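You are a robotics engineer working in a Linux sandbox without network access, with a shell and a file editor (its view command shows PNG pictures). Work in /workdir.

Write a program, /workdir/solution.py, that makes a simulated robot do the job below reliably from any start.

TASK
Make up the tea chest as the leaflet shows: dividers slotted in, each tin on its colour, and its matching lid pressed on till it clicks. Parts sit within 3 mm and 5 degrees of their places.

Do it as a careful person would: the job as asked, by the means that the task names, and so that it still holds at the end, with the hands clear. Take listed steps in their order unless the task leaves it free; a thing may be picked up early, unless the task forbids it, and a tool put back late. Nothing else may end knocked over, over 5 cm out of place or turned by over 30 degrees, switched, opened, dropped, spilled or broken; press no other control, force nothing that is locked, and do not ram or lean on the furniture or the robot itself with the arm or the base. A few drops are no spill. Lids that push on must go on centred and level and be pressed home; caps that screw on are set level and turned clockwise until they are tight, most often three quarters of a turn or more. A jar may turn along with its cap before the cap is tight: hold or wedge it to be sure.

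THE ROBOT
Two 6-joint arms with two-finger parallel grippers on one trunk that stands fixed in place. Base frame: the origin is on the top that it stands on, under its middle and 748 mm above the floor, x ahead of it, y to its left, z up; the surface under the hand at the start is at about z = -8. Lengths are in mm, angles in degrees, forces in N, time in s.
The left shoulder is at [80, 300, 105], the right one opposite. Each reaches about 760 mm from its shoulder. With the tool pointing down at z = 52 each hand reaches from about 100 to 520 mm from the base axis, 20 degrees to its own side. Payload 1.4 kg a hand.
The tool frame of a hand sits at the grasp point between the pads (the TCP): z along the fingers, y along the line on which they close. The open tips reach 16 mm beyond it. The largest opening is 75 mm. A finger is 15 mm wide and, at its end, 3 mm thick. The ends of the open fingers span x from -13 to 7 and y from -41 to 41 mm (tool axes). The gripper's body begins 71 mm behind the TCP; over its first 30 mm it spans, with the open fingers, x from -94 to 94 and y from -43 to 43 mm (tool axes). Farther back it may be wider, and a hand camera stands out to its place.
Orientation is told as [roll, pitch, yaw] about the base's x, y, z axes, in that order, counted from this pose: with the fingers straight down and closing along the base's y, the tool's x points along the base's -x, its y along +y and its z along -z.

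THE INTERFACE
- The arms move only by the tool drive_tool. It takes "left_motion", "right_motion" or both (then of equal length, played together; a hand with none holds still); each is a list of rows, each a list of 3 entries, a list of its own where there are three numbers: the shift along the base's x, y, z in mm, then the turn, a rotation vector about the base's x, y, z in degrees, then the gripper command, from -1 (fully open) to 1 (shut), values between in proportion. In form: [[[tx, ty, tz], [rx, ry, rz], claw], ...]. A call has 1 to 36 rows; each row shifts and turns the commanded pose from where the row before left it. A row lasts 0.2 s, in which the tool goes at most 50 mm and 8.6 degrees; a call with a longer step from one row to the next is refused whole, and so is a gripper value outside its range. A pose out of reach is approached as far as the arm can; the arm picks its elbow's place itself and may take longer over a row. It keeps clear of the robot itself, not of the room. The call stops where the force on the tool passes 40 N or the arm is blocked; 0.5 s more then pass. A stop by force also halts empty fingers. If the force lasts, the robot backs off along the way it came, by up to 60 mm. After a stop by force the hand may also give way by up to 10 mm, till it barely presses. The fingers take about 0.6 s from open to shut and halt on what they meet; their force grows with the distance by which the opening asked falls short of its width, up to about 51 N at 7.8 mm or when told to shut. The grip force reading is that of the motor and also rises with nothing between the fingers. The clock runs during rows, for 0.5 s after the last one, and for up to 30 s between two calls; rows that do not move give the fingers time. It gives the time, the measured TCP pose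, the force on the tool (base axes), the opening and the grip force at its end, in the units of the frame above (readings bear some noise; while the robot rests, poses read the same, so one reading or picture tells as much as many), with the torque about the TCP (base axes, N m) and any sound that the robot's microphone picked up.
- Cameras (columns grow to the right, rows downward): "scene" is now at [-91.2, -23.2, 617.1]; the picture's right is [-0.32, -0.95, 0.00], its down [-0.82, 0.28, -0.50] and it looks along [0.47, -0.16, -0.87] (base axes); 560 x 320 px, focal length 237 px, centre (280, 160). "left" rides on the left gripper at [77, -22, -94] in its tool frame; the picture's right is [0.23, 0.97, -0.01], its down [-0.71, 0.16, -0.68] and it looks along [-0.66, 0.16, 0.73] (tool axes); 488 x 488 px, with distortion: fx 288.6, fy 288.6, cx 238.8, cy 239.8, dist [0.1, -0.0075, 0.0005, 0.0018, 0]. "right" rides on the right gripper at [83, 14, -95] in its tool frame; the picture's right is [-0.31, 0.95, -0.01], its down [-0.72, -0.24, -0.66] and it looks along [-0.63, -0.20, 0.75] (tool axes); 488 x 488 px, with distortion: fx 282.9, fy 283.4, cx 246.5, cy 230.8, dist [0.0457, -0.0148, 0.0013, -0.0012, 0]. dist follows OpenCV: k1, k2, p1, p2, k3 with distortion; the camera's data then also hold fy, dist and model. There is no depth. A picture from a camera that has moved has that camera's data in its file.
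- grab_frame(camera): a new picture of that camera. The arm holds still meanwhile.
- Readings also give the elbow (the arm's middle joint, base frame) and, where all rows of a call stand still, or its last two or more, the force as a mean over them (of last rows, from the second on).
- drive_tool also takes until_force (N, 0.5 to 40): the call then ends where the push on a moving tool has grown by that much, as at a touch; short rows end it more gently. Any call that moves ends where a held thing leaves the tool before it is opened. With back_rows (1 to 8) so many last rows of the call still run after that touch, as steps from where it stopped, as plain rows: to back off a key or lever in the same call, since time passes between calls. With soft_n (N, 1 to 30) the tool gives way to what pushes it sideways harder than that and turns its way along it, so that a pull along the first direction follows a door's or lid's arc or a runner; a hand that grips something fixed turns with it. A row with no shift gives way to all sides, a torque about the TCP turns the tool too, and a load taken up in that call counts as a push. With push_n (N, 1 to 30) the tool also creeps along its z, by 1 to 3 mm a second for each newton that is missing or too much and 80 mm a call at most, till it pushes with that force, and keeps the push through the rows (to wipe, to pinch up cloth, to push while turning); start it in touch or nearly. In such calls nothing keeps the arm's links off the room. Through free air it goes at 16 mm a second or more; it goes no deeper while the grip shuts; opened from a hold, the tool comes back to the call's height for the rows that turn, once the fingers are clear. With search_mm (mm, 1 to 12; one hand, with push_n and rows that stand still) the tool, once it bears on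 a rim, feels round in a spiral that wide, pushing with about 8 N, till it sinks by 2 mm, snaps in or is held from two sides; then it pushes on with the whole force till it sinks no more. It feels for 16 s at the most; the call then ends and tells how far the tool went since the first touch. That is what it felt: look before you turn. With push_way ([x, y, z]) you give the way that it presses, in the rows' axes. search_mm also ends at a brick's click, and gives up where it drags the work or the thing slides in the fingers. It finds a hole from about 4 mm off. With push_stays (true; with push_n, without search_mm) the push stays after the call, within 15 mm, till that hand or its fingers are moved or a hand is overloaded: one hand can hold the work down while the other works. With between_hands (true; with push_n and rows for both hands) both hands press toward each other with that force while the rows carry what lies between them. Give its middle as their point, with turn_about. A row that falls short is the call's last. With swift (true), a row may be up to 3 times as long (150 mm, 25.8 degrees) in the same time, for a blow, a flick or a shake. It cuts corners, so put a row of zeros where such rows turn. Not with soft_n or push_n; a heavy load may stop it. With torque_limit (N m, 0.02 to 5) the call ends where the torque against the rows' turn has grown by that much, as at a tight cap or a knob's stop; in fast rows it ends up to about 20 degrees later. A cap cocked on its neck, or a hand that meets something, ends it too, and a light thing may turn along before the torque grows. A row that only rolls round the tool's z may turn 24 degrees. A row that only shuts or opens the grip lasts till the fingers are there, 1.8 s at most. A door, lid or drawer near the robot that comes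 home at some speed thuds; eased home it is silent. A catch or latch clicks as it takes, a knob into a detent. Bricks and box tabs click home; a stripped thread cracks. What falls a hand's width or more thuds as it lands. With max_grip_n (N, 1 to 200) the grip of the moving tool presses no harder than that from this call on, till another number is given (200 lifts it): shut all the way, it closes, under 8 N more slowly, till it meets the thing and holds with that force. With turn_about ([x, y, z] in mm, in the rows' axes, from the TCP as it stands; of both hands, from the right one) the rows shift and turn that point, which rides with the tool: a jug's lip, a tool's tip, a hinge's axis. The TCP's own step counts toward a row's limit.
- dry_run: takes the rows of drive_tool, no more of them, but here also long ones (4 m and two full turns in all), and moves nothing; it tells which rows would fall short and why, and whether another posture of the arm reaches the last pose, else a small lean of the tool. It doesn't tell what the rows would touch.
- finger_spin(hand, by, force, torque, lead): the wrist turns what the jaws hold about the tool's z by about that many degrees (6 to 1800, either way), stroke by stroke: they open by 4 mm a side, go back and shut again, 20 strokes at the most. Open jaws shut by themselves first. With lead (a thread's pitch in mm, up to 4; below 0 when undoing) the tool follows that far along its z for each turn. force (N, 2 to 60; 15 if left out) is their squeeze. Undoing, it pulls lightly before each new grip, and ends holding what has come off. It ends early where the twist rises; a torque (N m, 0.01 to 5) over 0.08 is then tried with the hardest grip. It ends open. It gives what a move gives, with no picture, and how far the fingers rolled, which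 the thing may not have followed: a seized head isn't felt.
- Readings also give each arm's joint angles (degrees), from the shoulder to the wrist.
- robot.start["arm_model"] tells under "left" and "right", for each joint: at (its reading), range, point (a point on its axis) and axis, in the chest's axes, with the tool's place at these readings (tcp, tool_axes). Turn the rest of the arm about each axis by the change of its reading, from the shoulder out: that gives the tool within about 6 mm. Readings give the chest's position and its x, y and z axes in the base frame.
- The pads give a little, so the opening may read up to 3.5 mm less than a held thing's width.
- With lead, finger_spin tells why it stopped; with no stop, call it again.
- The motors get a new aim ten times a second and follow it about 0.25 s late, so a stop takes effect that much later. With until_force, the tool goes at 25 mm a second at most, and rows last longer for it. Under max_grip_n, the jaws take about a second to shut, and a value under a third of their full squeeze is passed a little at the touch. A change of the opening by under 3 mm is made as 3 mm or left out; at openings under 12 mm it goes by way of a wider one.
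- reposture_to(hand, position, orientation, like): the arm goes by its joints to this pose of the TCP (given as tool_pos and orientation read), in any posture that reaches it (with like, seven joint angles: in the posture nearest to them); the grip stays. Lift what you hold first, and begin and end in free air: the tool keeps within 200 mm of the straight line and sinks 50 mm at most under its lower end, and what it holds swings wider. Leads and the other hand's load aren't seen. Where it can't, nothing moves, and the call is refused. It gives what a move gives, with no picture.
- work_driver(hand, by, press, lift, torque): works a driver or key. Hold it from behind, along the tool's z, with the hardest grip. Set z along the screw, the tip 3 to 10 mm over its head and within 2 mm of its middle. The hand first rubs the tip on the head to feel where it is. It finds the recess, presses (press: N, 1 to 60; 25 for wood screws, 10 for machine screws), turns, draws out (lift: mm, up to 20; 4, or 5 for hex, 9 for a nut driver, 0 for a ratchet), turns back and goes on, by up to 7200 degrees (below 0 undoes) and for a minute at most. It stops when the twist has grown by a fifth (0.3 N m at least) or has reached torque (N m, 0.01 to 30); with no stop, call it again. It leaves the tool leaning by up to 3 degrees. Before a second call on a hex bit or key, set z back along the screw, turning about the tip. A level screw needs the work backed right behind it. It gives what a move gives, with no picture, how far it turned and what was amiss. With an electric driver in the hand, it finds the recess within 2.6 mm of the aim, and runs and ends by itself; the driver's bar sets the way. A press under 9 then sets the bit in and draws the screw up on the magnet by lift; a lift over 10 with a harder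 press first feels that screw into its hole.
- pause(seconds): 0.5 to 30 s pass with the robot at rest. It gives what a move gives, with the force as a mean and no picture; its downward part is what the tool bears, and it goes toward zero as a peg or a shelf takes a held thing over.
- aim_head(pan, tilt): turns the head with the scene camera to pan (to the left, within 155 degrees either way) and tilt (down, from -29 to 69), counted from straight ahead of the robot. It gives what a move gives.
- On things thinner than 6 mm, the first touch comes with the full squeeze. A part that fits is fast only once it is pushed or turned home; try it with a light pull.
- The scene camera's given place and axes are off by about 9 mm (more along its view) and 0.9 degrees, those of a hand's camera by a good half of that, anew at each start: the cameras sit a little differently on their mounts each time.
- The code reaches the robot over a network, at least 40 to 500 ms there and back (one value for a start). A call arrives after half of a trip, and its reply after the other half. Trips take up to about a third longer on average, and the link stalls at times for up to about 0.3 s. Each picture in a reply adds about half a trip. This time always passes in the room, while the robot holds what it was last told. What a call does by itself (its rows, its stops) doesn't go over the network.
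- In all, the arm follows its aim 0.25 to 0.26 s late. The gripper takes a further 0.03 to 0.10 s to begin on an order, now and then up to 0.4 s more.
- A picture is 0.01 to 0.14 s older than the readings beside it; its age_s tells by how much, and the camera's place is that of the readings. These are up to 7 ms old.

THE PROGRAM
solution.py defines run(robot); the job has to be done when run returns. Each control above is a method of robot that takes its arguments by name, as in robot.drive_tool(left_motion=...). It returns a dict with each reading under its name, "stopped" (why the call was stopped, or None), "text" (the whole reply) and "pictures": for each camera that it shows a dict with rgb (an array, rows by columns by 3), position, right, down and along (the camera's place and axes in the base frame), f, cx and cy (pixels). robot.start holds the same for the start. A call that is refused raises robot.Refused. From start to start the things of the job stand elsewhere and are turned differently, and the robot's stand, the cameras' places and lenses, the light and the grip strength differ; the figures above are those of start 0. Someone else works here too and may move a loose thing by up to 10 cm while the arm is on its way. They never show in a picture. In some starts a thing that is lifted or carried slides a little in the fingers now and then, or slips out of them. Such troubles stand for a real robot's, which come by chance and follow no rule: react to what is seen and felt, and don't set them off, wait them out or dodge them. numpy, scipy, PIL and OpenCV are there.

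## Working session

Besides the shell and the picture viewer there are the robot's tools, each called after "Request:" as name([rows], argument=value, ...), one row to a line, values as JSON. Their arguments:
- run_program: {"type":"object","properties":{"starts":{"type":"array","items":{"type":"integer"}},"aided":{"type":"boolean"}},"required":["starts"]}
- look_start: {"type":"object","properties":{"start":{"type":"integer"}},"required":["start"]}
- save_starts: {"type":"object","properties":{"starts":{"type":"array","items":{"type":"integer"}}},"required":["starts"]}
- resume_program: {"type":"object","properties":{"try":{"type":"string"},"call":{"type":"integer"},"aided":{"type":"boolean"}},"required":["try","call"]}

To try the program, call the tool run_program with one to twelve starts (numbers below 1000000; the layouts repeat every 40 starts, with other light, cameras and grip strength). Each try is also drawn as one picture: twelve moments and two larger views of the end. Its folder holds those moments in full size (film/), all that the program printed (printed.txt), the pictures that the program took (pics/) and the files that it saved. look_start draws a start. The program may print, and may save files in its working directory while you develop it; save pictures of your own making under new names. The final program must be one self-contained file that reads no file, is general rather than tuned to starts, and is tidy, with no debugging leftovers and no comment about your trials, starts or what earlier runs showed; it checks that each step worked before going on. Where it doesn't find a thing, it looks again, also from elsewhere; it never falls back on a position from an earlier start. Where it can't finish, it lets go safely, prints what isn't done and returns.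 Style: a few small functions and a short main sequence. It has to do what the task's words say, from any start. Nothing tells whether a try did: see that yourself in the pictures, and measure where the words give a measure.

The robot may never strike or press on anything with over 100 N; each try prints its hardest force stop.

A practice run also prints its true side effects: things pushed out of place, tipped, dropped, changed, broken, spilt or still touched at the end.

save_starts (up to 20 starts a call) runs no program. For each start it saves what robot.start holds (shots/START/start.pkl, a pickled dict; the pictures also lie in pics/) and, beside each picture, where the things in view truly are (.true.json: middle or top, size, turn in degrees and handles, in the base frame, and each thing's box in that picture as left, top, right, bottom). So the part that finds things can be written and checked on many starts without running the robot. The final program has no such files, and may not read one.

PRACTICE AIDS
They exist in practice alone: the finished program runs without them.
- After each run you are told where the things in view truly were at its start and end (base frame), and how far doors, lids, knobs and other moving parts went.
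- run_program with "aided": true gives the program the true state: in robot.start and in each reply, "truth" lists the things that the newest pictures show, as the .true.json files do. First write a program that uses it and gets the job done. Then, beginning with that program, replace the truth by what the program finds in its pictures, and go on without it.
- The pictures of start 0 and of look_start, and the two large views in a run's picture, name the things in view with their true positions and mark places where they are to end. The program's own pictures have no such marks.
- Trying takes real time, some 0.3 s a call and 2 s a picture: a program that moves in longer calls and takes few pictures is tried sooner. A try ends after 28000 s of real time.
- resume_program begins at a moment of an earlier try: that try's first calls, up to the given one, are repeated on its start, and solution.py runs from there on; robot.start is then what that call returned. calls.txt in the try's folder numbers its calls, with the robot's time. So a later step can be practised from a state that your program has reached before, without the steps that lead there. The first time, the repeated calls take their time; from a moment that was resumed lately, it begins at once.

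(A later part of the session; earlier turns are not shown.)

```bash
cd /workdir/src; cat s4_find.py; cat t_find.py; cat ../build.sh
```

```text
from s3_parts import *  #DEV


# ---------------------------------------------------------------- finding things

COLOURS = ["red", "orange", "yellow", "green", "blue", "purple", "white", "black"]
# Saturation and hue of these paints, and the logarithm of their brightness on the side of a standing tin.
PAINTS = [0.62, 0.62, 0.63, 0.41, 0.47, 0.38, 0.09, 0.03] * np.exp(1j * np.radians([2, 24, 47, 125, -141, -81, 37, 20]))
SHADES = np.array([-0.5, -0.34, -0.33, -0.75, -0.64, -0.72, -0.32, -1.33])
WOOD_HUE = 39 * DEGREE


def find_chest(view):
    """Searches the head camera's picture for the pale floor within dark walls, then fits the chest's edges."""
    solids = SHAPES["chest"][0]
    floor = lattice([-5, 15, 48], np.linspace(-100, 100, 15), [0])
    groups = [(floor, 1.0)] + [(oblong(INNER_X + out, INNER_Y + out, z, 12.0)[:, :3], light) for out, z, light in
                               ((3.5, 32, 0.1), (0, 18, 0.0), (7, 16, 0.0), (18, -5, 0.5), (45, -5, 0.6))]
    pattern = np.vstack([np.c_[points, np.full(len(points), light)] for points, light in groups])
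    pattern = pattern[~hidden(np.array([-490.0, 0, 610]), pattern[:, :3], solids, -0.1)]
    places, yaws = lattice(np.arange(250, 600, 7), np.arange(-420, 421, 7), [10]), np.arange(-50, 51, 5) * DEGREE
    brightness, matches = cv2.GaussianBlur(view.lab[..., 0], (0, 0), 1.0), []
    for yaw in yaws:
        seen = sample(brightness, view.project(places[:, None] + pattern[:, :3] @ rz(yaw).T))
        matches.append(unit(seen - seen.mean(1, keepdims=True)) @ unit(pattern[:, 3] - pattern[:, 3].mean()))
    best_yaw, best_place = np.unravel_index(np.argmax(matches), np.shape(matches))
    chest = Thing("chest", frame(places[best_place], rz(yaws[best_yaw])))
    along_view = np.r_[25 * unit(chest.middle - view.eye), 0, 0, 0]
    return chest.fitted(view, np.c_[doubt_of(4, np.array([0.7, 0.7, 2])), along_view])


def board_margin(local):
    """How far points in the chest's frame lie inside the edge of the board."""
    return (BOARD_HALF - np.abs(local[..., :2] - [BOARD_X, 0])).min(-1)


def on_ground(chest, local):
    return chest.at(np.concatenate([local[..., :2], np.where(board_margin(local) > 0, BOARD, TABLE)[..., None]], -1))


def board_grey(sightings):
    """The colour in which a camera renders the grey board: the commonest tint round the chest in its views."""
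    board = lattice(np.arange(-195, 95, 10), np.r_[-350:-130:10, 135:350:10], [BOARD])
    rgb = np.vstack([sample(view.rgb, view.project(chest.at(board)))[view.shows(chest.at(board))] for view, chest in sightings])
    rgb = rgb[np.abs(rgb.max(1) - 0.54) < 0.44]
    tints = chroma(rgb) / rgb.max(1)
    alike = np.abs(tints - tints[::5, None]) < 0.025
    return np.median(rgb[alike[alike.sum(1).argmax()]], 0)


def chroma(rgb):
    """The colour's part that is not grey, as a complex number whose angle is the hue."""
    return rgb @ np.exp(1j * np.radians([0, 120, 240]))


def tin_band(tin, eye, heights):
    """Points on the side of the tin that faces the eye: a row for each height."""
    local = tin.local(eye)
    around = rz(np.arctan2(local[1], local[0]) + np.linspace(-1, 1, 9))[..., 0] * TIN_RADIUS
    return tin.at(around + np.multiply.outer(heights, UP)[:, None])


def colour_misfits(view, points, fade=0.0, upward=1.0):
    """How badly the points match each of COLOURS. Paint that faces up looks lighter; a clipped channel may be brighter."""
    seen = np.median(sample(view.rgb, view.project(points)), 0)
    rgb = (seen + (seen > 0.97) * lattice(*[np.arange(0, 0.5, 0.05)] * 3))[:, None] / view.grey + 0.001
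    size, shades = np.abs(PAINTS) * (1 - 0.5 * fade) * (1 - 0.1 * upward), SHADES + 0.25 * fade + 0.7 * upward
    error = chroma(rgb) / rgb.max(2) * np.exp(-1j * np.angle(PAINTS)) - size
    errors = (error.real / (0.06 + 0.18 * size), error.imag / (0.033 + 0.02 * size),
              (np.log(rgb.max(2)) - shades) / (0.2 - 0.16 * SHADES))
    return 3 * np.log1p(np.square(errors).sum(0).min(0) / 6)


def read_colour(view, thing, screens=()):
    """Adds what this picture tells of the thing's colour. Seen at a grazing angle, the paint fades."""
    along = unit(thing.local(view.eye) - HEIGHT[thing.kind] / 2 * UP)[2]
    if thing.kind == "tin":
        points = tin_band(thing, view.eye, np.array([7, 39, 41.5, 44])).reshape(-1, 3)
        fade, upward = np.clip(4 * abs(along) - 3, 0, 1) ** 1.5, 0.75 * np.sin(lean(thing.pose))
    else:
        points = thing.at(lattice(*[np.linspace(-11, 11, 4)] * 2, [LID_HEIGHT * (along > 0)]))
        fade, upward = np.clip(1.2 - 2 * abs(along), 0, 1), 1.0
    shown = view.shows(points) & ~hidden(view.eye, points, screens, 1.5)
    if thing.kind in ROUND and shown.sum() > 5:
        weight = (1.02 - fade) ** 2 * shown.mean() * 250 / length(view.eye - thing.middle)
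        misfits = colour_misfits(view, points[shown], fade, upward)
        thing.readings = thing.readings + np.r_[misfits, 1] * weight


def flipped(thing):
    return thing.posed(thing.pose @ frame(thing.height * UP, rx(np.pi)))


def paint_match(view, tin):
    """How much more the colour changes at the ends of the tin's painted body than from one end of it to the other."""
    lab = sample(view.lab, view.project(tin_band(tin, view.eye, np.array([-2.5, 2.5, TIN_BODY - 2.5, TIN_BODY + 3]))))
    foot, body, neck = np.median(length(np.diff(lab, axis=0)), 1)
    return (neck + 0.3 * min(foot, neck)) / (body + 3)


def both_ways_round(view, tin):
    """A lying tin with its neck at either end, shifted along itself till its body covers the paint."""
    ways = [max((way.posed(way.pose @ frame(shift * UP)) for shift in np.arange(-12, 13, 1.5)),
                key=lambda guess: paint_match(view, guess)) for way in (tin, flipped(tin))]
    return [way for way in ways if paint_match(view, way) > 1.2]


def stencil(kind):
    """Outline samples of a part about its middle, as seen from the side of +x, +y and +z."""
    top = HEIGHT[kind] / 2
    if kind in ROUND:
        radius = ROUND[kind][0]
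        foot = ring(-top * UP, radius, 20)
        edges = [ring(top * UP, radius - 1.5 * (kind == "tin"), 20), foot[foot[:, 0] > 0]]
        return np.vstack(edges + [line((0, y, -top), (0, y, top), 7.0) for y in (radius, -radius)])
    end, half = DIVIDER_HALF[kind], DIVIDER_THICK / 2
    edges = [line((-end, -s * half, s * top), (end, -s * half, s * top), end / 6.5) for s in (1, -1)]
    return np.vstack(edges + [line((s * end, -s * half, -top), (s * end, -s * half, top), 6.0) for s in (1, -1)])


def ways_to_rest(kind):
    """The heights that the middle of a loose part may have, each with the axes that go with it."""
    count = {"lid": 10, "tin": 14, "short": 24, "long": 48}[kind]
    yaws = rz(np.arange(count) * np.pi / count)
    return [(HEIGHT[kind] / 2, yaws[:1] if kind in ROUND else yaws), (Thing(kind, None).width / 2, yaws @ rx(np.pi / 2))]


def ways_to_lean(kind):
    """The same for a round part that may lean any way."""
    return [(0.43 * HEIGHT[kind], rz(np.linspace(0, 2 * np.pi, int(24 * np.sin(tilt)) + 1, endpoint=False)) @ ry(tilt))
            for tilt in np.arange(0, 91, 15) * DEGREE]


class Finder:
    """Searches one picture for parts."""

    def __init__(self, view):
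        self.view = view
        lab = cv2.GaussianBlur(view.lab, (0, 0), 0.8)
        du, dv = (cv2.Sobel(lab, cv2.CV_32F, *order, scale=1 / 8) for order in ((1, 0), (0, 1)))
        tensor = cv2.GaussianBlur(np.dstack([(du * du).sum(2), (du * dv).sum(2), (dv * dv).sum(2)]), (0, 0), 1.3)
        self.contrast = np.dstack([tensor / (tensor[..., :1] + tensor[..., 2:] + 1.3 ** 2), view.usable * (1 - view.glare)])
        self.busy = cv2.blur(self.contrast[..., 0] + self.contrast[..., 2], (75, 75))
        shades = np.log((cv2.GaussianBlur(view.rgb, (0, 0), 1.0) / view.grey + 0.08) / 1.08)
        tint = chroma(shades) * np.exp(-1j * WOOD_HUE)
        brown = np.abs(tint.imag) < 0.04 + 0.22 * tint.real
        self.wood = cv2.dilate(np.float32(brown & (tint.real > 0.25)), np.ones((3, 3)))
        self.tea = np.float32(brown & (np.abs(tint.real - 0.3) < 0.2) & (shades.mean(2) < -0.2))

    def outline_scores(self, kind, places, axes):
        """How well the edges of a part with these axes match the picture if its middle is at each of the places."""
        edges, eye = STENCILS[kind], (self.view.eye - places) @ axes
        if kind in ROUND:
            facing = axes @ rz(np.arctan2(eye[:, 1], eye[:, 0])) * np.c_[np.ones((len(eye), 2)), np.sign(eye[:, 2])][:, None]
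        else:
            facing = axes * np.sign(eye)[:, None]
        pixels, ahead = (self.view.project(places[:, None] + Thing.scale * local @ facing.transpose(0, 2, 1))
                         for local in (edges[:, :3], edges[:, :3] + edges[:, 3:6]))
        u, v = np.moveaxis(unit(ahead - pixels), -1, 0)
        uu, uv, vv, usable = np.moveaxis(sample(self.contrast, pixels), -1, 0)
        across = uu * v * v - 2 * uv * u * v + vv * u * u
        return ((1.5 * across - 0.5 * (uu + vv)) * usable + 0.3 * (1 - usable)).mean(1)

    def material(self, kind, places, axes):
        """The share of a divider that looks like wood, of a tin's mouth that looks like tea, or of a lid that doesn't."""
        if kind in DIVIDER_HALF:
            image, points = self.wood, lattice(np.linspace(-0.92, 0.92, 12) * DIVIDER_HALF[kind], [0], [-8, 12])
        elif kind == "tin" and axes[2, 2] > 0.7:
            image, points = self.tea, ring((TIN_HEIGHT / 2 - 2) * UP, 9, 6)[:, :3]
        elif kind == "lid":
            image, points = 1 - self.tea, ring(0 * UP, 9, 6)[:, :3]
        else:
            return np.ones(len(places))
        pixels = self.view.project(places[:, None] + Thing.scale * points @ axes.T)
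        return np.maximum(sample(image, pixels), 0.7 * (1 - sample(self.view.usable, pixels))).mean(1)

    def guesses(self, kind, ground, ways, count):
        """The best matches for one kind of part that rests in one of these ways on any of the ground points."""
        found = []
        for height, turns in ways:
            places = ground + height * Thing.scale * UP
            places = places[self.view.shows(places)]
            places = places[sample(self.busy if kind in ROUND else self.wood, self.view.project(places)) > 0.08]
            for axes in turns:
                likely = places[self.material(kind, places, axes) > 0.7]
                if len(likely):
                    scores = self.outline_scores(kind, likely, axes)
                    found += [(score, place, axes) for score, place in zip(scores[scores > 0.5], likely[scores > 0.5])]
        kept = []
        for score, place, axes in sorted(found, key=lambda match: -match[0])[:600]:
            if not any(length(place - other.middle) < 22 and abs(axes[2, 2] - other.pose[2, 2]) < 0.3 for other in kept):
                kept.append(Thing(kind, frame(place - axes[:, 2] * HEIGHT[kind] * Thing.scale / 2, axes), score))
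        return kept[:count]


STENCILS = {kind: stencil(kind) for kind in ("long", "short", "tin", "lid")}


def second_opinion(view, thing, found, doubt, screens, margin=0.07):
    """What was found, unless a fit of the thing within this wider doubt matches clearly better."""
    if found.score < 0.9 - margin:
        other = thing.fitted(view, doubt, screens, 6)
        if other.score > found.score + margin:
            return other
    return found


def resting_fit(view, thing, shift, screens=(), may_lean=True):
    """Fits a part that rests on something level or leans on an edge."""
    level, leaning = (doubt_of(np.array([shift, shift, rise]), np.array([tilt, tilt, 4]), thing.pose[:3, 3] - thing.middle)
                      for rise, tilt in ((0.5, 0.3), (1.5, 9)))
    found = thing.fitted(view, level, screens, 2)
    return second_opinion(view, thing, found, leaning, screens) if may_lean else found


def upright_fit(view, thing, shift, screens):
    """Fits a level part whose height is known. Its apparent size is not trusted, since blur changes it."""
    ray = unit(thing.at(HEIGHT[thing.kind] * UP) - view.eye)
    found = thing.fitted(view, np.c_[doubt_of(np.array([shift, shift, 0.03]), 0.03), np.r_[shift * ray, 0, 0, 0]], screens)
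    return found.posed(frame(ray * (thing.pose - found.pose)[2, 3] / ray[2]) @ found.pose)


def lengthwise(view, expected, found, spread):
    """A divider that is seen end-on, slid along itself till its top shows steps in colour at its ends and notches alone."""
    if found.kind not in DIVIDER_HALF or unit(found.local(view.eye))[2] < 0.5:
        return found
    places, end = np.arange(-140, 140, 0.25), DIVIDER_HALF[found.kind] - 0.7
    points = found.at(lattice(places, [-1, 0, 1], [DIVIDER_HEIGHT])).reshape(3, -1, 3)
    pixels = view.project(points)
    way = 1.3 * unit(np.gradient(pixels, axis=1))
    change = (sample(view.lab, pixels + way) - sample(view.lab, pixels - way)).mean(0)
    shown = view.shows(points[1])
    steps = np.where(shown, length(change) / (length(change) + 4), 0.3)
    peaks = np.maximum(steps * (steps > np.maximum(np.roll(steps, 1), np.roll(steps, -1))), 0.3)
    limits = [-end] + [cut + side * 4.3 for cut in (-PITCH, 0, PITCH) for side in (-1, 1) if found.kind == "long"] + [end]
    likeliest = found.local(expected.at(DIVIDER_HEIGHT * UP))[0]

    def match(shift):
        cells = np.searchsorted(places, np.add(limits, shift))
        marks = steps[cells]
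        marks[1:-1] *= (change[:, 0] * shown)[cells[1:-1]] * np.resize([-1, 1], len(cells) - 2) >= 0
        return marks.sum() - sum(peaks[a + 10:b - 10].max() for a, b in cells.reshape(-1, 2)) - 0.04 * ((shift - likeliest) / spread) ** 2
    return found.posed(found.pose @ frame((max(np.arange(-25, 25, 0.25), key=match), 0, 0)))


def runs_on(view, divider):
    """Whether the long edges of a supposed divider go on past one of its ends."""
    end, half = DIVIDER_HALF[divider.kind], DIVIDER_THICK / 2
    upper = sorted(lattice([0], [-half, half], [0, DIVIDER_HEIGHT]), key=lambda corner: -divider.at(corner)[2])[:2]
    for side in (1, -1):
        edges = np.vstack([line(divider.at(c + [side * (end + 6), 0, 0]), divider.at(c + [side * (end + 20), 0, 0])) for c in upper])
        if edge_peaks(view, edges, 1)[1].max(1).mean() > 0.62:
            return True
    return False


def telling(thing, eyes):
    """From which of the eyes the thing shows enough of its shape to be told from others."""
    way = np.abs(unit(thing.local(eyes) - HEIGHT[thing.kind] / 2 * UP))
    if thing.kind == "tin":
        return (way[..., 2] > 0.22) & (way[..., 2] < 0.97)
    return way[..., 2] > 0.45 if thing.kind == "lid" else way[..., 1] > 0.15


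def well_seen(view, thing):
    """Whether the thing lies within the picture and shows from a telling side."""
    share = view.shows(thing.cloud()).mean()
    if thing.kind in ROUND:
        return share > 0.9 and telling(thing, view.eye)
    ends = thing.at(lattice([-1.03, 1.03], [0], [0.2, 0.9]) * [DIVIDER_HALF[thing.kind], 0, DIVIDER_HEIGHT])
    return share > 0.7 and view.shows(ends).all() and telling(thing, view.eye)


def fixtures(chest):
    """Solids for the leaflet, with room to spare above its foot, for the arms' feet and for the head's pole."""
    sheet = Thing("chest", chest.pose @ frame((136, 0, TABLE), ry(30 * DEGREE)))
    leaflet = sheet.solids([block((0, -222, -10), (9, 222, 70)), block((-17, -222, 70), (9, 222, 310))])
    feet = [solid for y in (300, -300) for solid in (block((14, y - 110, -30), (98, y + 110, 20)), drum(52, -30, 150, 60, y))]
    return leaflet + feet + [drum(52, -30, 25), drum(32, -30, 600, -8)]
from dev import *
from s4_find import *
import sys,time
ims=[];run=sys.argv[1]
for n in map(int,sys.argv[2:]):
    v=load_view(run,n);ch=Thing('chest',v.info['chest']);t0=time.time()
    for so in fixtures(ch)+ch.solids([block((-62,-119,-6),(62,119,32))]):
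        if ((corners(so)-v.eye)@v.pose[:3,2]).min()>5: v.usable*=1-v.hull(corners(so))
    G=on_ground(ch,lattice(np.arange(-380,280,4),np.arange(-600,601,4)));G=G[(length(G-v.eye)<480)&(unit(G-v.eye)[:,2]<-.5)]
    fi=Finder(v);F=[g for k in STENCILS for g in fi.guesses(k,G,14 if k in ROUND else 5)];t1=time.time()
    R=[resting_fit(v,g,3,(),abs(board_margin(ch.local(g.middle)))<28) for g in F];t2=time.time()
    print(n,f'{t1-t0:.1f} {t2-t1:.1f}',len(F));S=[(g,r) for g,r in zip(F,R) if r.score>.42]
    im=draw(v,[np.vstack([np.zeros((0,7))]+[f.edges(v.eye)[::2] for _,f in S if f.kind==k]) for k in('tin','lid','long','short')],1.3,False,str(n))
    for g,f in S: cv2.putText(im,f'{g.score*100:.0f}/{f.score*100:.0f}',tuple(np.int32(v.project(f.middle)*1.3+[-20,0])),0,.45,{'tin':(0,255,0),'lid':(0,0,255),'long':(255,255,0),'short':(255,0,255)}[f.kind],1,cv2.LINE_AA)
    ims.append(im)
grid(ims,3)
#!/bin/bash
# usage: build.sh files...   (in src)
cd /workdir/src; cat "$@" | grep -v '#DEV$' > ../solution.py; python -m py_compile ../solution.py && wc -l ../solution.py
```

```bash
cd /workdir/src; cat s8_job.py
```

```text
from s7_plan import *  #DEV


# ---------------------------------------------------------------- handling the parts

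def look_again(bench, arm, thing):
    """Brings the thing's pose up to date from close by; gives the picture."""
    view = arm.look()
    found = lengthwise(view, thing, refit(bench, view, thing), 5.0)
    if found.score < 0.5:
        bench.lose(thing)
        scan(bench, view)
        raise Setback("it is no longer where it was")
    thing.pose, thing.readings = found.pose, found.readings
    return view


def take_hold(bench, arm, seat, thing, grip):
    """Comes down on the thing, checking on the way that it is still there and the right one, and grips it."""
    bench.use(arm)
    arm.set_jaws(FULL_OPENING if length(arm.reach(thing.middle)) > CRAMPED else 54.0)
    grip = best_spin(arm, thing, grip, bench.obstacles(thing))
    bench.travel(arm, arm.joints_near(backed_off(thing.pose @ grip, 75), LOOKING_BEND))
    scan(bench, look_again(bench, arm, thing), 330.0)
    if thing is not (seat.thing or stock(bench).get(seat)):
        raise Setback("from close by, it is not the part that is wanted")
    grip = best_spin(arm, thing, grip, bench.obstacles(thing), arm.tool)
    arm.slide(arm.tool_at(arm.joints_near(backed_off(thing.pose @ grip, 34), LOOKING_BEND)))
    look_again(bench, arm, thing)
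    tool = thing.pose @ grip
    arm.set_jaws(thing.width + 11)
    arm.settle(backed_off(tool, 22), 1.5, 4.0, 2.0)
    arm.slide(tool, 0.3)
    arm.settle(tool, 1.2, 1.5, 1.5)
    if (arm.tool - tool)[2, 3] > 4.5:
        raise arm.balked("the fingers did not get down beside it")
    arm.set_jaws(0.0)
    if abs(arm.opening + 1.5 - thing.width) > 3:
        raise arm.balked("the fingers did not get it")
    bench.loose = [other for other in bench.loose if other is not thing]
    pose = undo(arm.tool) @ thing.pose
    pose = frame(pose[:3, 3] * [1, 0, 1], ry(rotvec((pose @ grip)[:3, :3])[1]) @ grip[:3, :3].T)
    arm.held = arm.gripped = thing.posed(pose)
    arm.clicked = False


def check_hold(arm, view, screens=(), turned=1.0):
    """Measures how the held thing sits between the fingers, where it may have slid or, if it was pushed, turned."""
    thing, flat = arm.held.posed(arm.tool @ arm.gripped.pose), arm.held.kind in DIVIDER_HALF
    lever, play = thing.pose[:3, 3] - move(arm.tool, PAD), 0.5 if flat else 0.02
    steady, slid = (doubt_of(np.array([shift, 0.5, shift]), np.array([play, degrees, play]), lever, arm.tool[:3, :3])
                    for shift, degrees in ((1.0, 1.6 * play), (5.5 / turned, (2.5 if flat else 5.0) * turned)))
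    found = lengthwise(view, thing, thing, 3.0).fitted(view, steady, screens, 2)
    found = lengthwise(view, thing, second_opinion(view, thing, found, slid, screens, 0.045 if flat else 0.1), 3.0)
    if found.score < 0.25 or arm.opening < thing.width - 4.5 + flat * 1.5:
        raise Setback("it does not sit well in the fingers")
    arm.held = found.posed(undo(arm.tool) @ found.pose)
    if length(found.cloud() - thing.cloud()).max() > 4:
        arm.gripped = arm.held


def let_go(arm):
    """Opens the fingers a little and draws them back."""
    width, arm.held = min(arm.opening + 2, arm.held.width if arm.held else FULL_OPENING), None
    arm.set_jaws(width + 8)
    arm.slide(backed_off(arm.tool, 50))


def set_down(bench, arm, place):
    tool = place.pose @ best_spin(arm, place, undo(arm.held.pose), bench.obstacles())
    bench.travel(arm, arm.joints_near(raised(tool, 45)))
    arm.settle(raised(tool, 4), 3.0, 3.0, 3.0)
    arm.slide(raised(tool, -3), 0.0)
    bench.loose.append(arm.load.posed(frame((arm.load.middle - place.middle) * [1, 1, 0]) @ place.pose))
    let_go(arm)


def draw_near(bench, arm, thing):
    """Hooks the shut fingers over the far side of a part that lies too far off for a grip, and pulls it in."""
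    out = unit(arm.reach(thing.middle))
    tip = thing.middle * [1, 1, 0] + (thing.width / 2 + 12) * out + (thing.cloud()[:, 2].max() - 6) * UP
    tools = frame(tip, rz(np.arctan2(out[1], out[0])) @ ry(127 * DEGREE) @ rz(np.array([95, -95]) * DEGREE)) @ frame(-FINGERTIP)
    costs = pose_costs(arm, tools, -9, bench.obstacles(thing))
    if costs.min() >= NO_WAY:
        raise Setback("it lies out of reach")
    tool, pull = tools[costs.argmin()], frame(-50 * out)
    bench.use(arm)
    arm.set_jaws(0.0)
    bench.travel(arm, arm.joints_near(raised(tool, 35)))
    for pose in (tool, pull @ tool, raised(pull @ tool, 50)):
        arm.slide(pose, 0.0)
    thing.pose = pull @ thing.pose


# ---------------------------------------------------------------- putting the parts in

ENTRY = {"long": RIM, "short": RIM, "tin": DIVIDER_HEIGHT, "lid": TIN_HEIGHT - LID_SEAT}


def register(bench, view, screens=()):
    """Corrects the view's pose by the chest in it; gives the transform from true poses to those that the arm reads."""
    chest = bench.sight_chest(view, screens=screens)
    if chest.score < 0.55:
        chest = max(chest, bench.sight_chest(view, 5.0, 1.2, screens, 8), key=lambda found: found.score)
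    if chest.score < 0.45:
        raise Setback("the chest does not show")
    misreading = chest.pose @ undo(bench.chest.pose)
    view.pose = undo(misreading) @ view.pose
    return misreading


def sight_seated(bench, view, seat, thing, screens=()):
    """The part in this seat, where a registered view shows it: home, or else caught somewhere above."""
    screens = solids_of([bench.chest] + bench.parts(seat.thing)) + list(screens)
    goal, shift = seat.goal(bench.chest), 2.0 if seat.kind in ROUND else 0.4
    thing = thing.posed(frame((thing.middle - goal.middle) * [1, 1, 0]) @ goal.pose)
    thing.snug = seat.kind == "lid"
    found = upright_fit(view, thing, shift, screens)
    found.snug = thing.snug = seat.clicked
    caught = second_opinion(view, thing, found, doubt_of(np.array([shift, shift, 3]), 2 + 2 * shift), screens, 0.1)
    return caught if caught.middle[2] > goal.middle[2] - 1.2 else found


def surroundings(bench, seat):
    return solids_of([bench.chest] + bench.parts(seat.below and seat.below.thing))


def take_aim(bench, arm, seat, spin):
    """Looks at the held part and its seat together; gives the tool's pose for the seated part."""
    view = arm.look()
    check_hold(arm, view, surroundings(bench, seat))
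    misreading, goal = register(bench, view, arm.load.solids()), seat.goal(bench.chest).pose
    if seat.kind == "lid":
        tin = sight_seated(bench, view, seat.below, seat.below.thing, arm.load.posed(undo(misreading) @ arm.load.pose).solids())
        goal[:3, 3] = (tin if tin.score > 0.45 and lean(tin.pose) < 0.5 * DEGREE else seat.below.thing).at(LID_SEAT * UP)
    return misreading @ goal @ spin @ undo(arm.held.pose)


def line_up(bench, arm, seat, spin, height, shift=np.zeros(3)):
    """Holds the part exactly over its seat at this height; gives the tool's pose for the seated part."""
    for _ in range(4):
        tool, before = frame(shift) @ take_aim(bench, arm, seat, spin), arm.motors
        arm.settle(raised(tool, height), 0.45, 1.8, 2.0 if seat.kind in ROUND else 0.3, arm.held.pose[:3, 3])
        if np.abs(arm.motors - before).max() < (0.8 if seat.kind == "tin" else 0.3) * DEGREE:
            break
    return tool


def height_over(arm, tool):
    return (arm.load.pose - tool @ arm.held.pose)[2, 3]


def start_in(bench, arm, seat, spin):
    """Lowers the part past the mouth of its seat. Where it catches, it turns in the fingers, which tells what to mend."""
    entry, depth, shift = ENTRY[seat.kind] * Thing.scale, 4.5 if seat.kind == "lid" else 8.0, np.zeros(3)
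    for sideways in (0, 0, 1.2, -1.2, 0, 2, -2):
        tool = line_up(bench, arm, seat, spin, entry + 4, shift + sideways * arm.tool[:3, 1])
        before = arm.held.cloud()
        arm.sink(height_over(arm, tool) - entry + depth)
        check_hold(arm, arm.look(), surroundings(bench, seat), 2.5)
        risen = (arm.load.cloud() - move(arm.tool, before))[:, 2]
        if np.ptp(risen) < depth and height_over(arm, tool) < entry - depth / 2:
            return tool
        if np.ptp(risen) >= depth:
            shift += unit((arm.load.cloud()[risen.argmax()] - arm.load.middle) * [1, 1, 0]) * (1.8 if seat.kind == "lid" else -1.2)
        elif seat.kind == "short":
            shift -= 1.2 * unit(arm.tool[:3, 0] * [1, 1, 0])
        arm.slide(raised(arm.tool, depth + 10), 0.0)
        best_spin(arm, seat.goal(bench.chest), undo(arm.held.pose), bench.obstacles())
    raise Setback("it catches on the mouth of its seat")


def slot_divider(bench, arm, seat, spin):
    for _ in range(3):
        tool = start_in(bench, arm, seat, spin)
        arm.slide(tool, 0.0)
        for force in (2, 7, 15):
            if height_over(arm, tool) > 0.8:
                arm.press(force, PAD)
        if height_over(arm, tool) < 5:
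            return
        arm.slide(raised(tool, 60))
        check_hold(arm, arm.look(), turned=5.0)
    raise Setback("it sticks in its slots")


def ease_down(arm, tool, foot):
    """Sets a tin gently on the floor, with its foot, a point of the tool, where this pose has it."""
    arm.settle(arm.hovering(tool, 3.5), 0.4, 1.5, 2.0, foot)
    arm.sink(move(arm.tool - tool, foot)[2] + 0.7, 1)


def centre(bench, arm, seat):
    """Lets a tin, held by its body or its lid, stand free, and shifts it till it stands in the middle of its cell."""
    goal = seat.goal(bench.chest)
    seat.thing = arm.held.posed(goal.pose)
    for tolerance in (1.1, 1.2, 1.4):
        arm.set_jaws(seat.thing.width + 8)
        view = arm.look()
        found = sight_seated(bench, view, seat, arm.load.posed(undo(register(bench, view)) @ arm.load.pose))
        error = (found.middle - goal.middle) * [1, 1, 0]
        if length(error) < tolerance or found.score < 0.42:
            return
        tool, foot = frame(-error) @ arm.tool, move(undo(arm.tool), arm.load.at(-seat.position[2] * UP))
        arm.set_jaws(0.0)
        arm.slide(raised(tool, 5), 0.0)
        ease_down(arm, tool, foot)


def stand_tin(bench, arm, seat, spin):
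    arm.slide(raised(line_up(bench, arm, seat, spin, DIVIDER_HEIGHT * Thing.scale + 8), 5))
    ease_down(arm, take_aim(bench, arm, seat, spin), arm.held.pose[:3, 3])
    centre(bench, arm, seat)


def press_till_click(arm, point, forces):
    for force in forces:
        if not arm.clicked:
            arm.press(force, point)


def press_lid(bench, arm, seat, spin):
    start_in(bench, arm, seat, spin)
    press_till_click(arm, arm.held.middle, (7, 14, 21))
    if arm.clicked:
        centre(bench, arm, seat)


def leave(bench, arm, seat):
    """Lets go of the part in its seat."""
    seat.thing = arm.held.posed(seat.goal(bench.chest).pose)
    seat.outlook = arm, backed_off(arm.tool, 50)
    seat.clicked |= seat.kind == "lid" and arm.clicked
    let_go(arm)


def put_in(bench, arm, seat):
    """Takes the held part to its seat and leaves it there."""
    goal = seat.goal(bench.chest)
    grip = best_spin(arm, goal, undo(arm.held.pose), bench.obstacles())
    bench.travel(arm, arm.joints_near(raised(goal.pose @ grip, ENTRY[seat.kind] + 28)))
    arm.slide(raised(goal.pose @ grip, ENTRY[seat.kind] + 15))
    {"tin": stand_tin, "lid": press_lid}.get(seat.kind, slot_divider)(bench, arm, seat, grip @ arm.held.pose)
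    leave(bench, arm, seat)


def push_home(arm, seat):
    """Presses on the middle of the lid with the shut fingers."""
    start, tool = arm.tool, frame(seat.thing.at(LID_HEIGHT * UP), arm.tool[:3, :3]) @ frame(-FINGERTIP)
    arm.set_jaws(0.0)
    arm.settle(raised(tool, 8), 1.5, 3.0, 5.0)
    arm.clicked = False
    try:
        arm.sink(9)
        press_till_click(arm, FINGERTIP, (10, 20, 28, 34))
    finally:
        seat.clicked = arm.clicked
    arm.slide(start)


# ---------------------------------------------------------------- the job

def fetch(bench, seat):
    """Brings the seat's part one leg nearer: into the seat, or to a place where it can be gripped anew."""
    for missing in bench.empty_seats():
        found = stock(bench)
        confusable = seat in found and missing.kind == seat.kind in ROUND and found[seat].misfits[missing.colour] < 1.5
        if missing not in found and (missing is seat or confusable):
            search(bench, missing)
    thing = stock(bench).get(seat)
    if not thing:
        raise Setback("it has not been found")
    way, arm = min(((length(thing.middle - arm_base(arm.hand)), arm) for arm in bench.arms), key=lambda pair: pair[0])
    if way > 640 and grip_costs(bench, thing, bench.obstacles(thing)).min() >= NO_WAY:
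        return draw_near(bench, arm, thing)
    arm, grip, stopover = plan(bench, thing, seat)
    take_hold(bench, arm, seat, thing, grip)
    arm.slide(raised(arm.tool, 50))
    check_hold(arm, arm.look())
    if stopover:
        set_down(bench, arm, stopover)
    else:
        put_in(bench, arm, seat)


def inspect(bench, seat):
    """Looks at the part in its seat; gives how far it is from its place."""
    arm, tool = seat.outlook
    bench.use(arm)
    if length(offset(arm.tool, tool)) > 12:
        bench.travel(arm, arm.joints_near(tool))
    arm.set_jaws(FULL_OPENING)
    view = arm.look()
    register(bench, view)
    found = sight_seated(bench, view, seat, seat.thing)
    if found.score < 0.4 and not seat.clicked:
        bench.lose(seat.thing)
        seat.thing = None
        raise Setback("it is not in its seat")
    seat.thing = found
    return found.middle - seat.goal(bench.chest).middle


def mend(bench, seat):
    """Presses a lid that has not clicked, shifts an upright tin, and takes anything else for a loose part again."""
    if seat.kind == "lid" and not seat.clicked and lean(seat.thing.pose) < 9 * DEGREE:
        push_home(bench.busy, seat)
        if seat.clicked:
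            return
    if seat.clicked or (seat.kind == "tin" and lean(seat.thing.pose) < 3.5 * DEGREE):
        arm, grip, _ = plan(bench, seat.thing, seat)
        take_hold(bench, arm, seat, seat.thing, grip)
        centre(bench, arm, seat)
        leave(bench, arm, seat)
    else:
        bench.loose.append(seat.thing)
        seat.thing = None


def recover(bench, seat):
    """Gets the hand clear after a setback; what it still holds is set down in a free place."""
    arm, goal = bench.busy, seat.goal(bench.chest)
    over_seat = arm.held and length((arm.load.middle - goal.middle)[:2]) < 15
    if over_seat and (seat.thing or arm.clicked or arm.opening < 1.5):
        return leave(bench, arm, seat)
    if arm.held and arm.opening < 1.5:
        bench.lose(arm.load)
    elif arm.held:
        arm.slide(raised(arm.tool, 40))
        return set_down(bench, arm, resting_place(bench, arm))
    let_go(arm)


def persist(step, *arguments):
    """Tries a step up to three times."""
    for _ in range(3):
        try:
            return step(*arguments)
        except TROUBLES as setback:
            print(f"Setback in {step.__name__}: {setback}")


def fill(bench, seat, tolerance=1.8):
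    """Works on one seat till a look shows its part in place."""
    seat.done, upset, setbacks = False, False, []
    for _ in range(14):
        try:
            if upset:
                recover(bench, seat)
                upset = False
            if not seat.thing:
                fetch(bench, seat)
            if seat.thing:
                error = inspect(bench, seat)
                if length(error) < tolerance and lean(seat.thing.pose) < 3.5 * DEGREE and (seat.kind != "lid" or seat.clicked):
                    seat.done = True
                    return
                mend(bench, seat)
                tolerance = min(tolerance + 0.2, 2.7)
        except TROUBLES as setback:
            upset, setbacks = True, setbacks + [str(setback)]
            if setbacks.count(setbacks[-1]) > 3:
                break
    if upset:
        persist(recover, bench, seat)


def run(robot):
    bench = Bench(robot)
    persist(calibrate, bench)
    persist(take_stock, bench, 28)
    for _, seats in itertools.groupby(bench.seats, lambda seat: seat.kind):
        for seat in 2 * list(seats):
            if not seat.done and (not seat.below or seat.below.thing):
                fill(bench, seat)
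    for seat in bench.seats:
        if seat.clicked:
            fill(bench, seat)
    persist(bench.park, bench.busy)
    print("Not done:", [seat.name for seat in bench.seats if not seat.done])
```

```bash
cd /workdir/src; wc -l s[1-9]_*.py dbg.py; cat ed.py; cat t_mock.py; cat ../build.sh
```

```text
   220 s1_geo.py
   190 s2_vis.py
   136 s3_parts.py
   279 s4_find.py
   251 s5_arm.py
   368 s6_room.py
   133 s7_plan.py
   380 s8_job.py
   112 dbg.py
  2069 total
def rep(f,*pairs):
    s=open(f).read()
    for a,b in zip(pairs[::2],pairs[1::2]):
        assert s.count(a)==1,(f,s.count(a),a)
        s=s.replace(a,b)
    open(f,'w').write(s)
def fn(f,name,new):
    """replace top-level def or method by name"""
    import re
    L=open(f).read().split('\n');I=[i for i,l in enumerate(L) if re.match(r'\s*def '+name+r'\(',l)];assert len(I)==1,(name,I);i=I[0]
    ind=len(L[i])-len(L[i].lstrip());j=i+1
    while j<len(L) and (not L[j].strip() or len(L[j])-len(L[j].lstrip())>ind): j+=1
    while not L[j-1].strip(): j-=1
    if not new.strip():
        while j<len(L)-1 and not L[j].strip(): j+=1
    open(f,'w').write('\n'.join(L[:i]+(new.strip('\n').split('\n') if new.strip() else [])+L[j:]))
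# smoke test: runs the s8 code on a mock arm that repeats one logged picture
from replay import *
import s8_job,traceback
class Rb:
    Refused=KeyError
def mock(run,n):
    b,v=bench_at(run,n);v.rgb=np.float32(v.rgb)
    for a in b.arms:
        a.leads,a.kicks=np.array([-FRICTION,FRICTION]),np.array([FRICTION,FRICTION])*1.4;a.aim=a.motors;a.claw=1;a.clicked=False;a.grey=v.grey
        def send(aims,a=a):
            for x in aims: a.motors=np.clip(a.motors,x-FRICTION,x+FRICTION)
            a.aim=aims[-1]
        a.send=send;a.look=lambda **k:copy.deepcopy(v)
    return b,v
for run,n in(('017_start8',216),('017_start0',38),('017_start3',int(sys.argv[1]) if (sys:=__import__('sys')).argv[1:] else 90)):
    b,v=mock(run,n);a=b.busy;h=fits(run,n)[0];a.held=a.gripped=h.posed(undo(a.tool)@h.pose)
    seat=min((s for s in b.seats if s.kind==h.kind),key=lambda s:length((s.goal(b.chest).middle-h.middle)[:2]))
    for name,f in (('put_in',lambda:put_in(b,a,seat)),('start_in',lambda:start_in(b,a,seat,frame(axes=rz(rotvec((undo(seat.goal(b.chest).pose)@h.pose)[:3,:3])[2])))),('centre',lambda:centre(b,a,seat)),('leave',lambda:leave(b,a,seat)),('inspect',lambda:inspect(b,seat))):
        a.motors=v.info['motors'];a.held=a.gripped=h.posed(undo(a.tool)@h.pose)
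        try: f();print(h.kind,name,'ok')
        except Setback as e: print(h.kind,name,e)
        except Exception: traceback.print_exc()
#!/bin/bash
# usage: build.sh files...   (in src)
cd /workdir/src; cat "$@" | grep -v '#DEV$' > ../solution.py; python -m py_compile ../solution.py && wc -l ../solution.py
```

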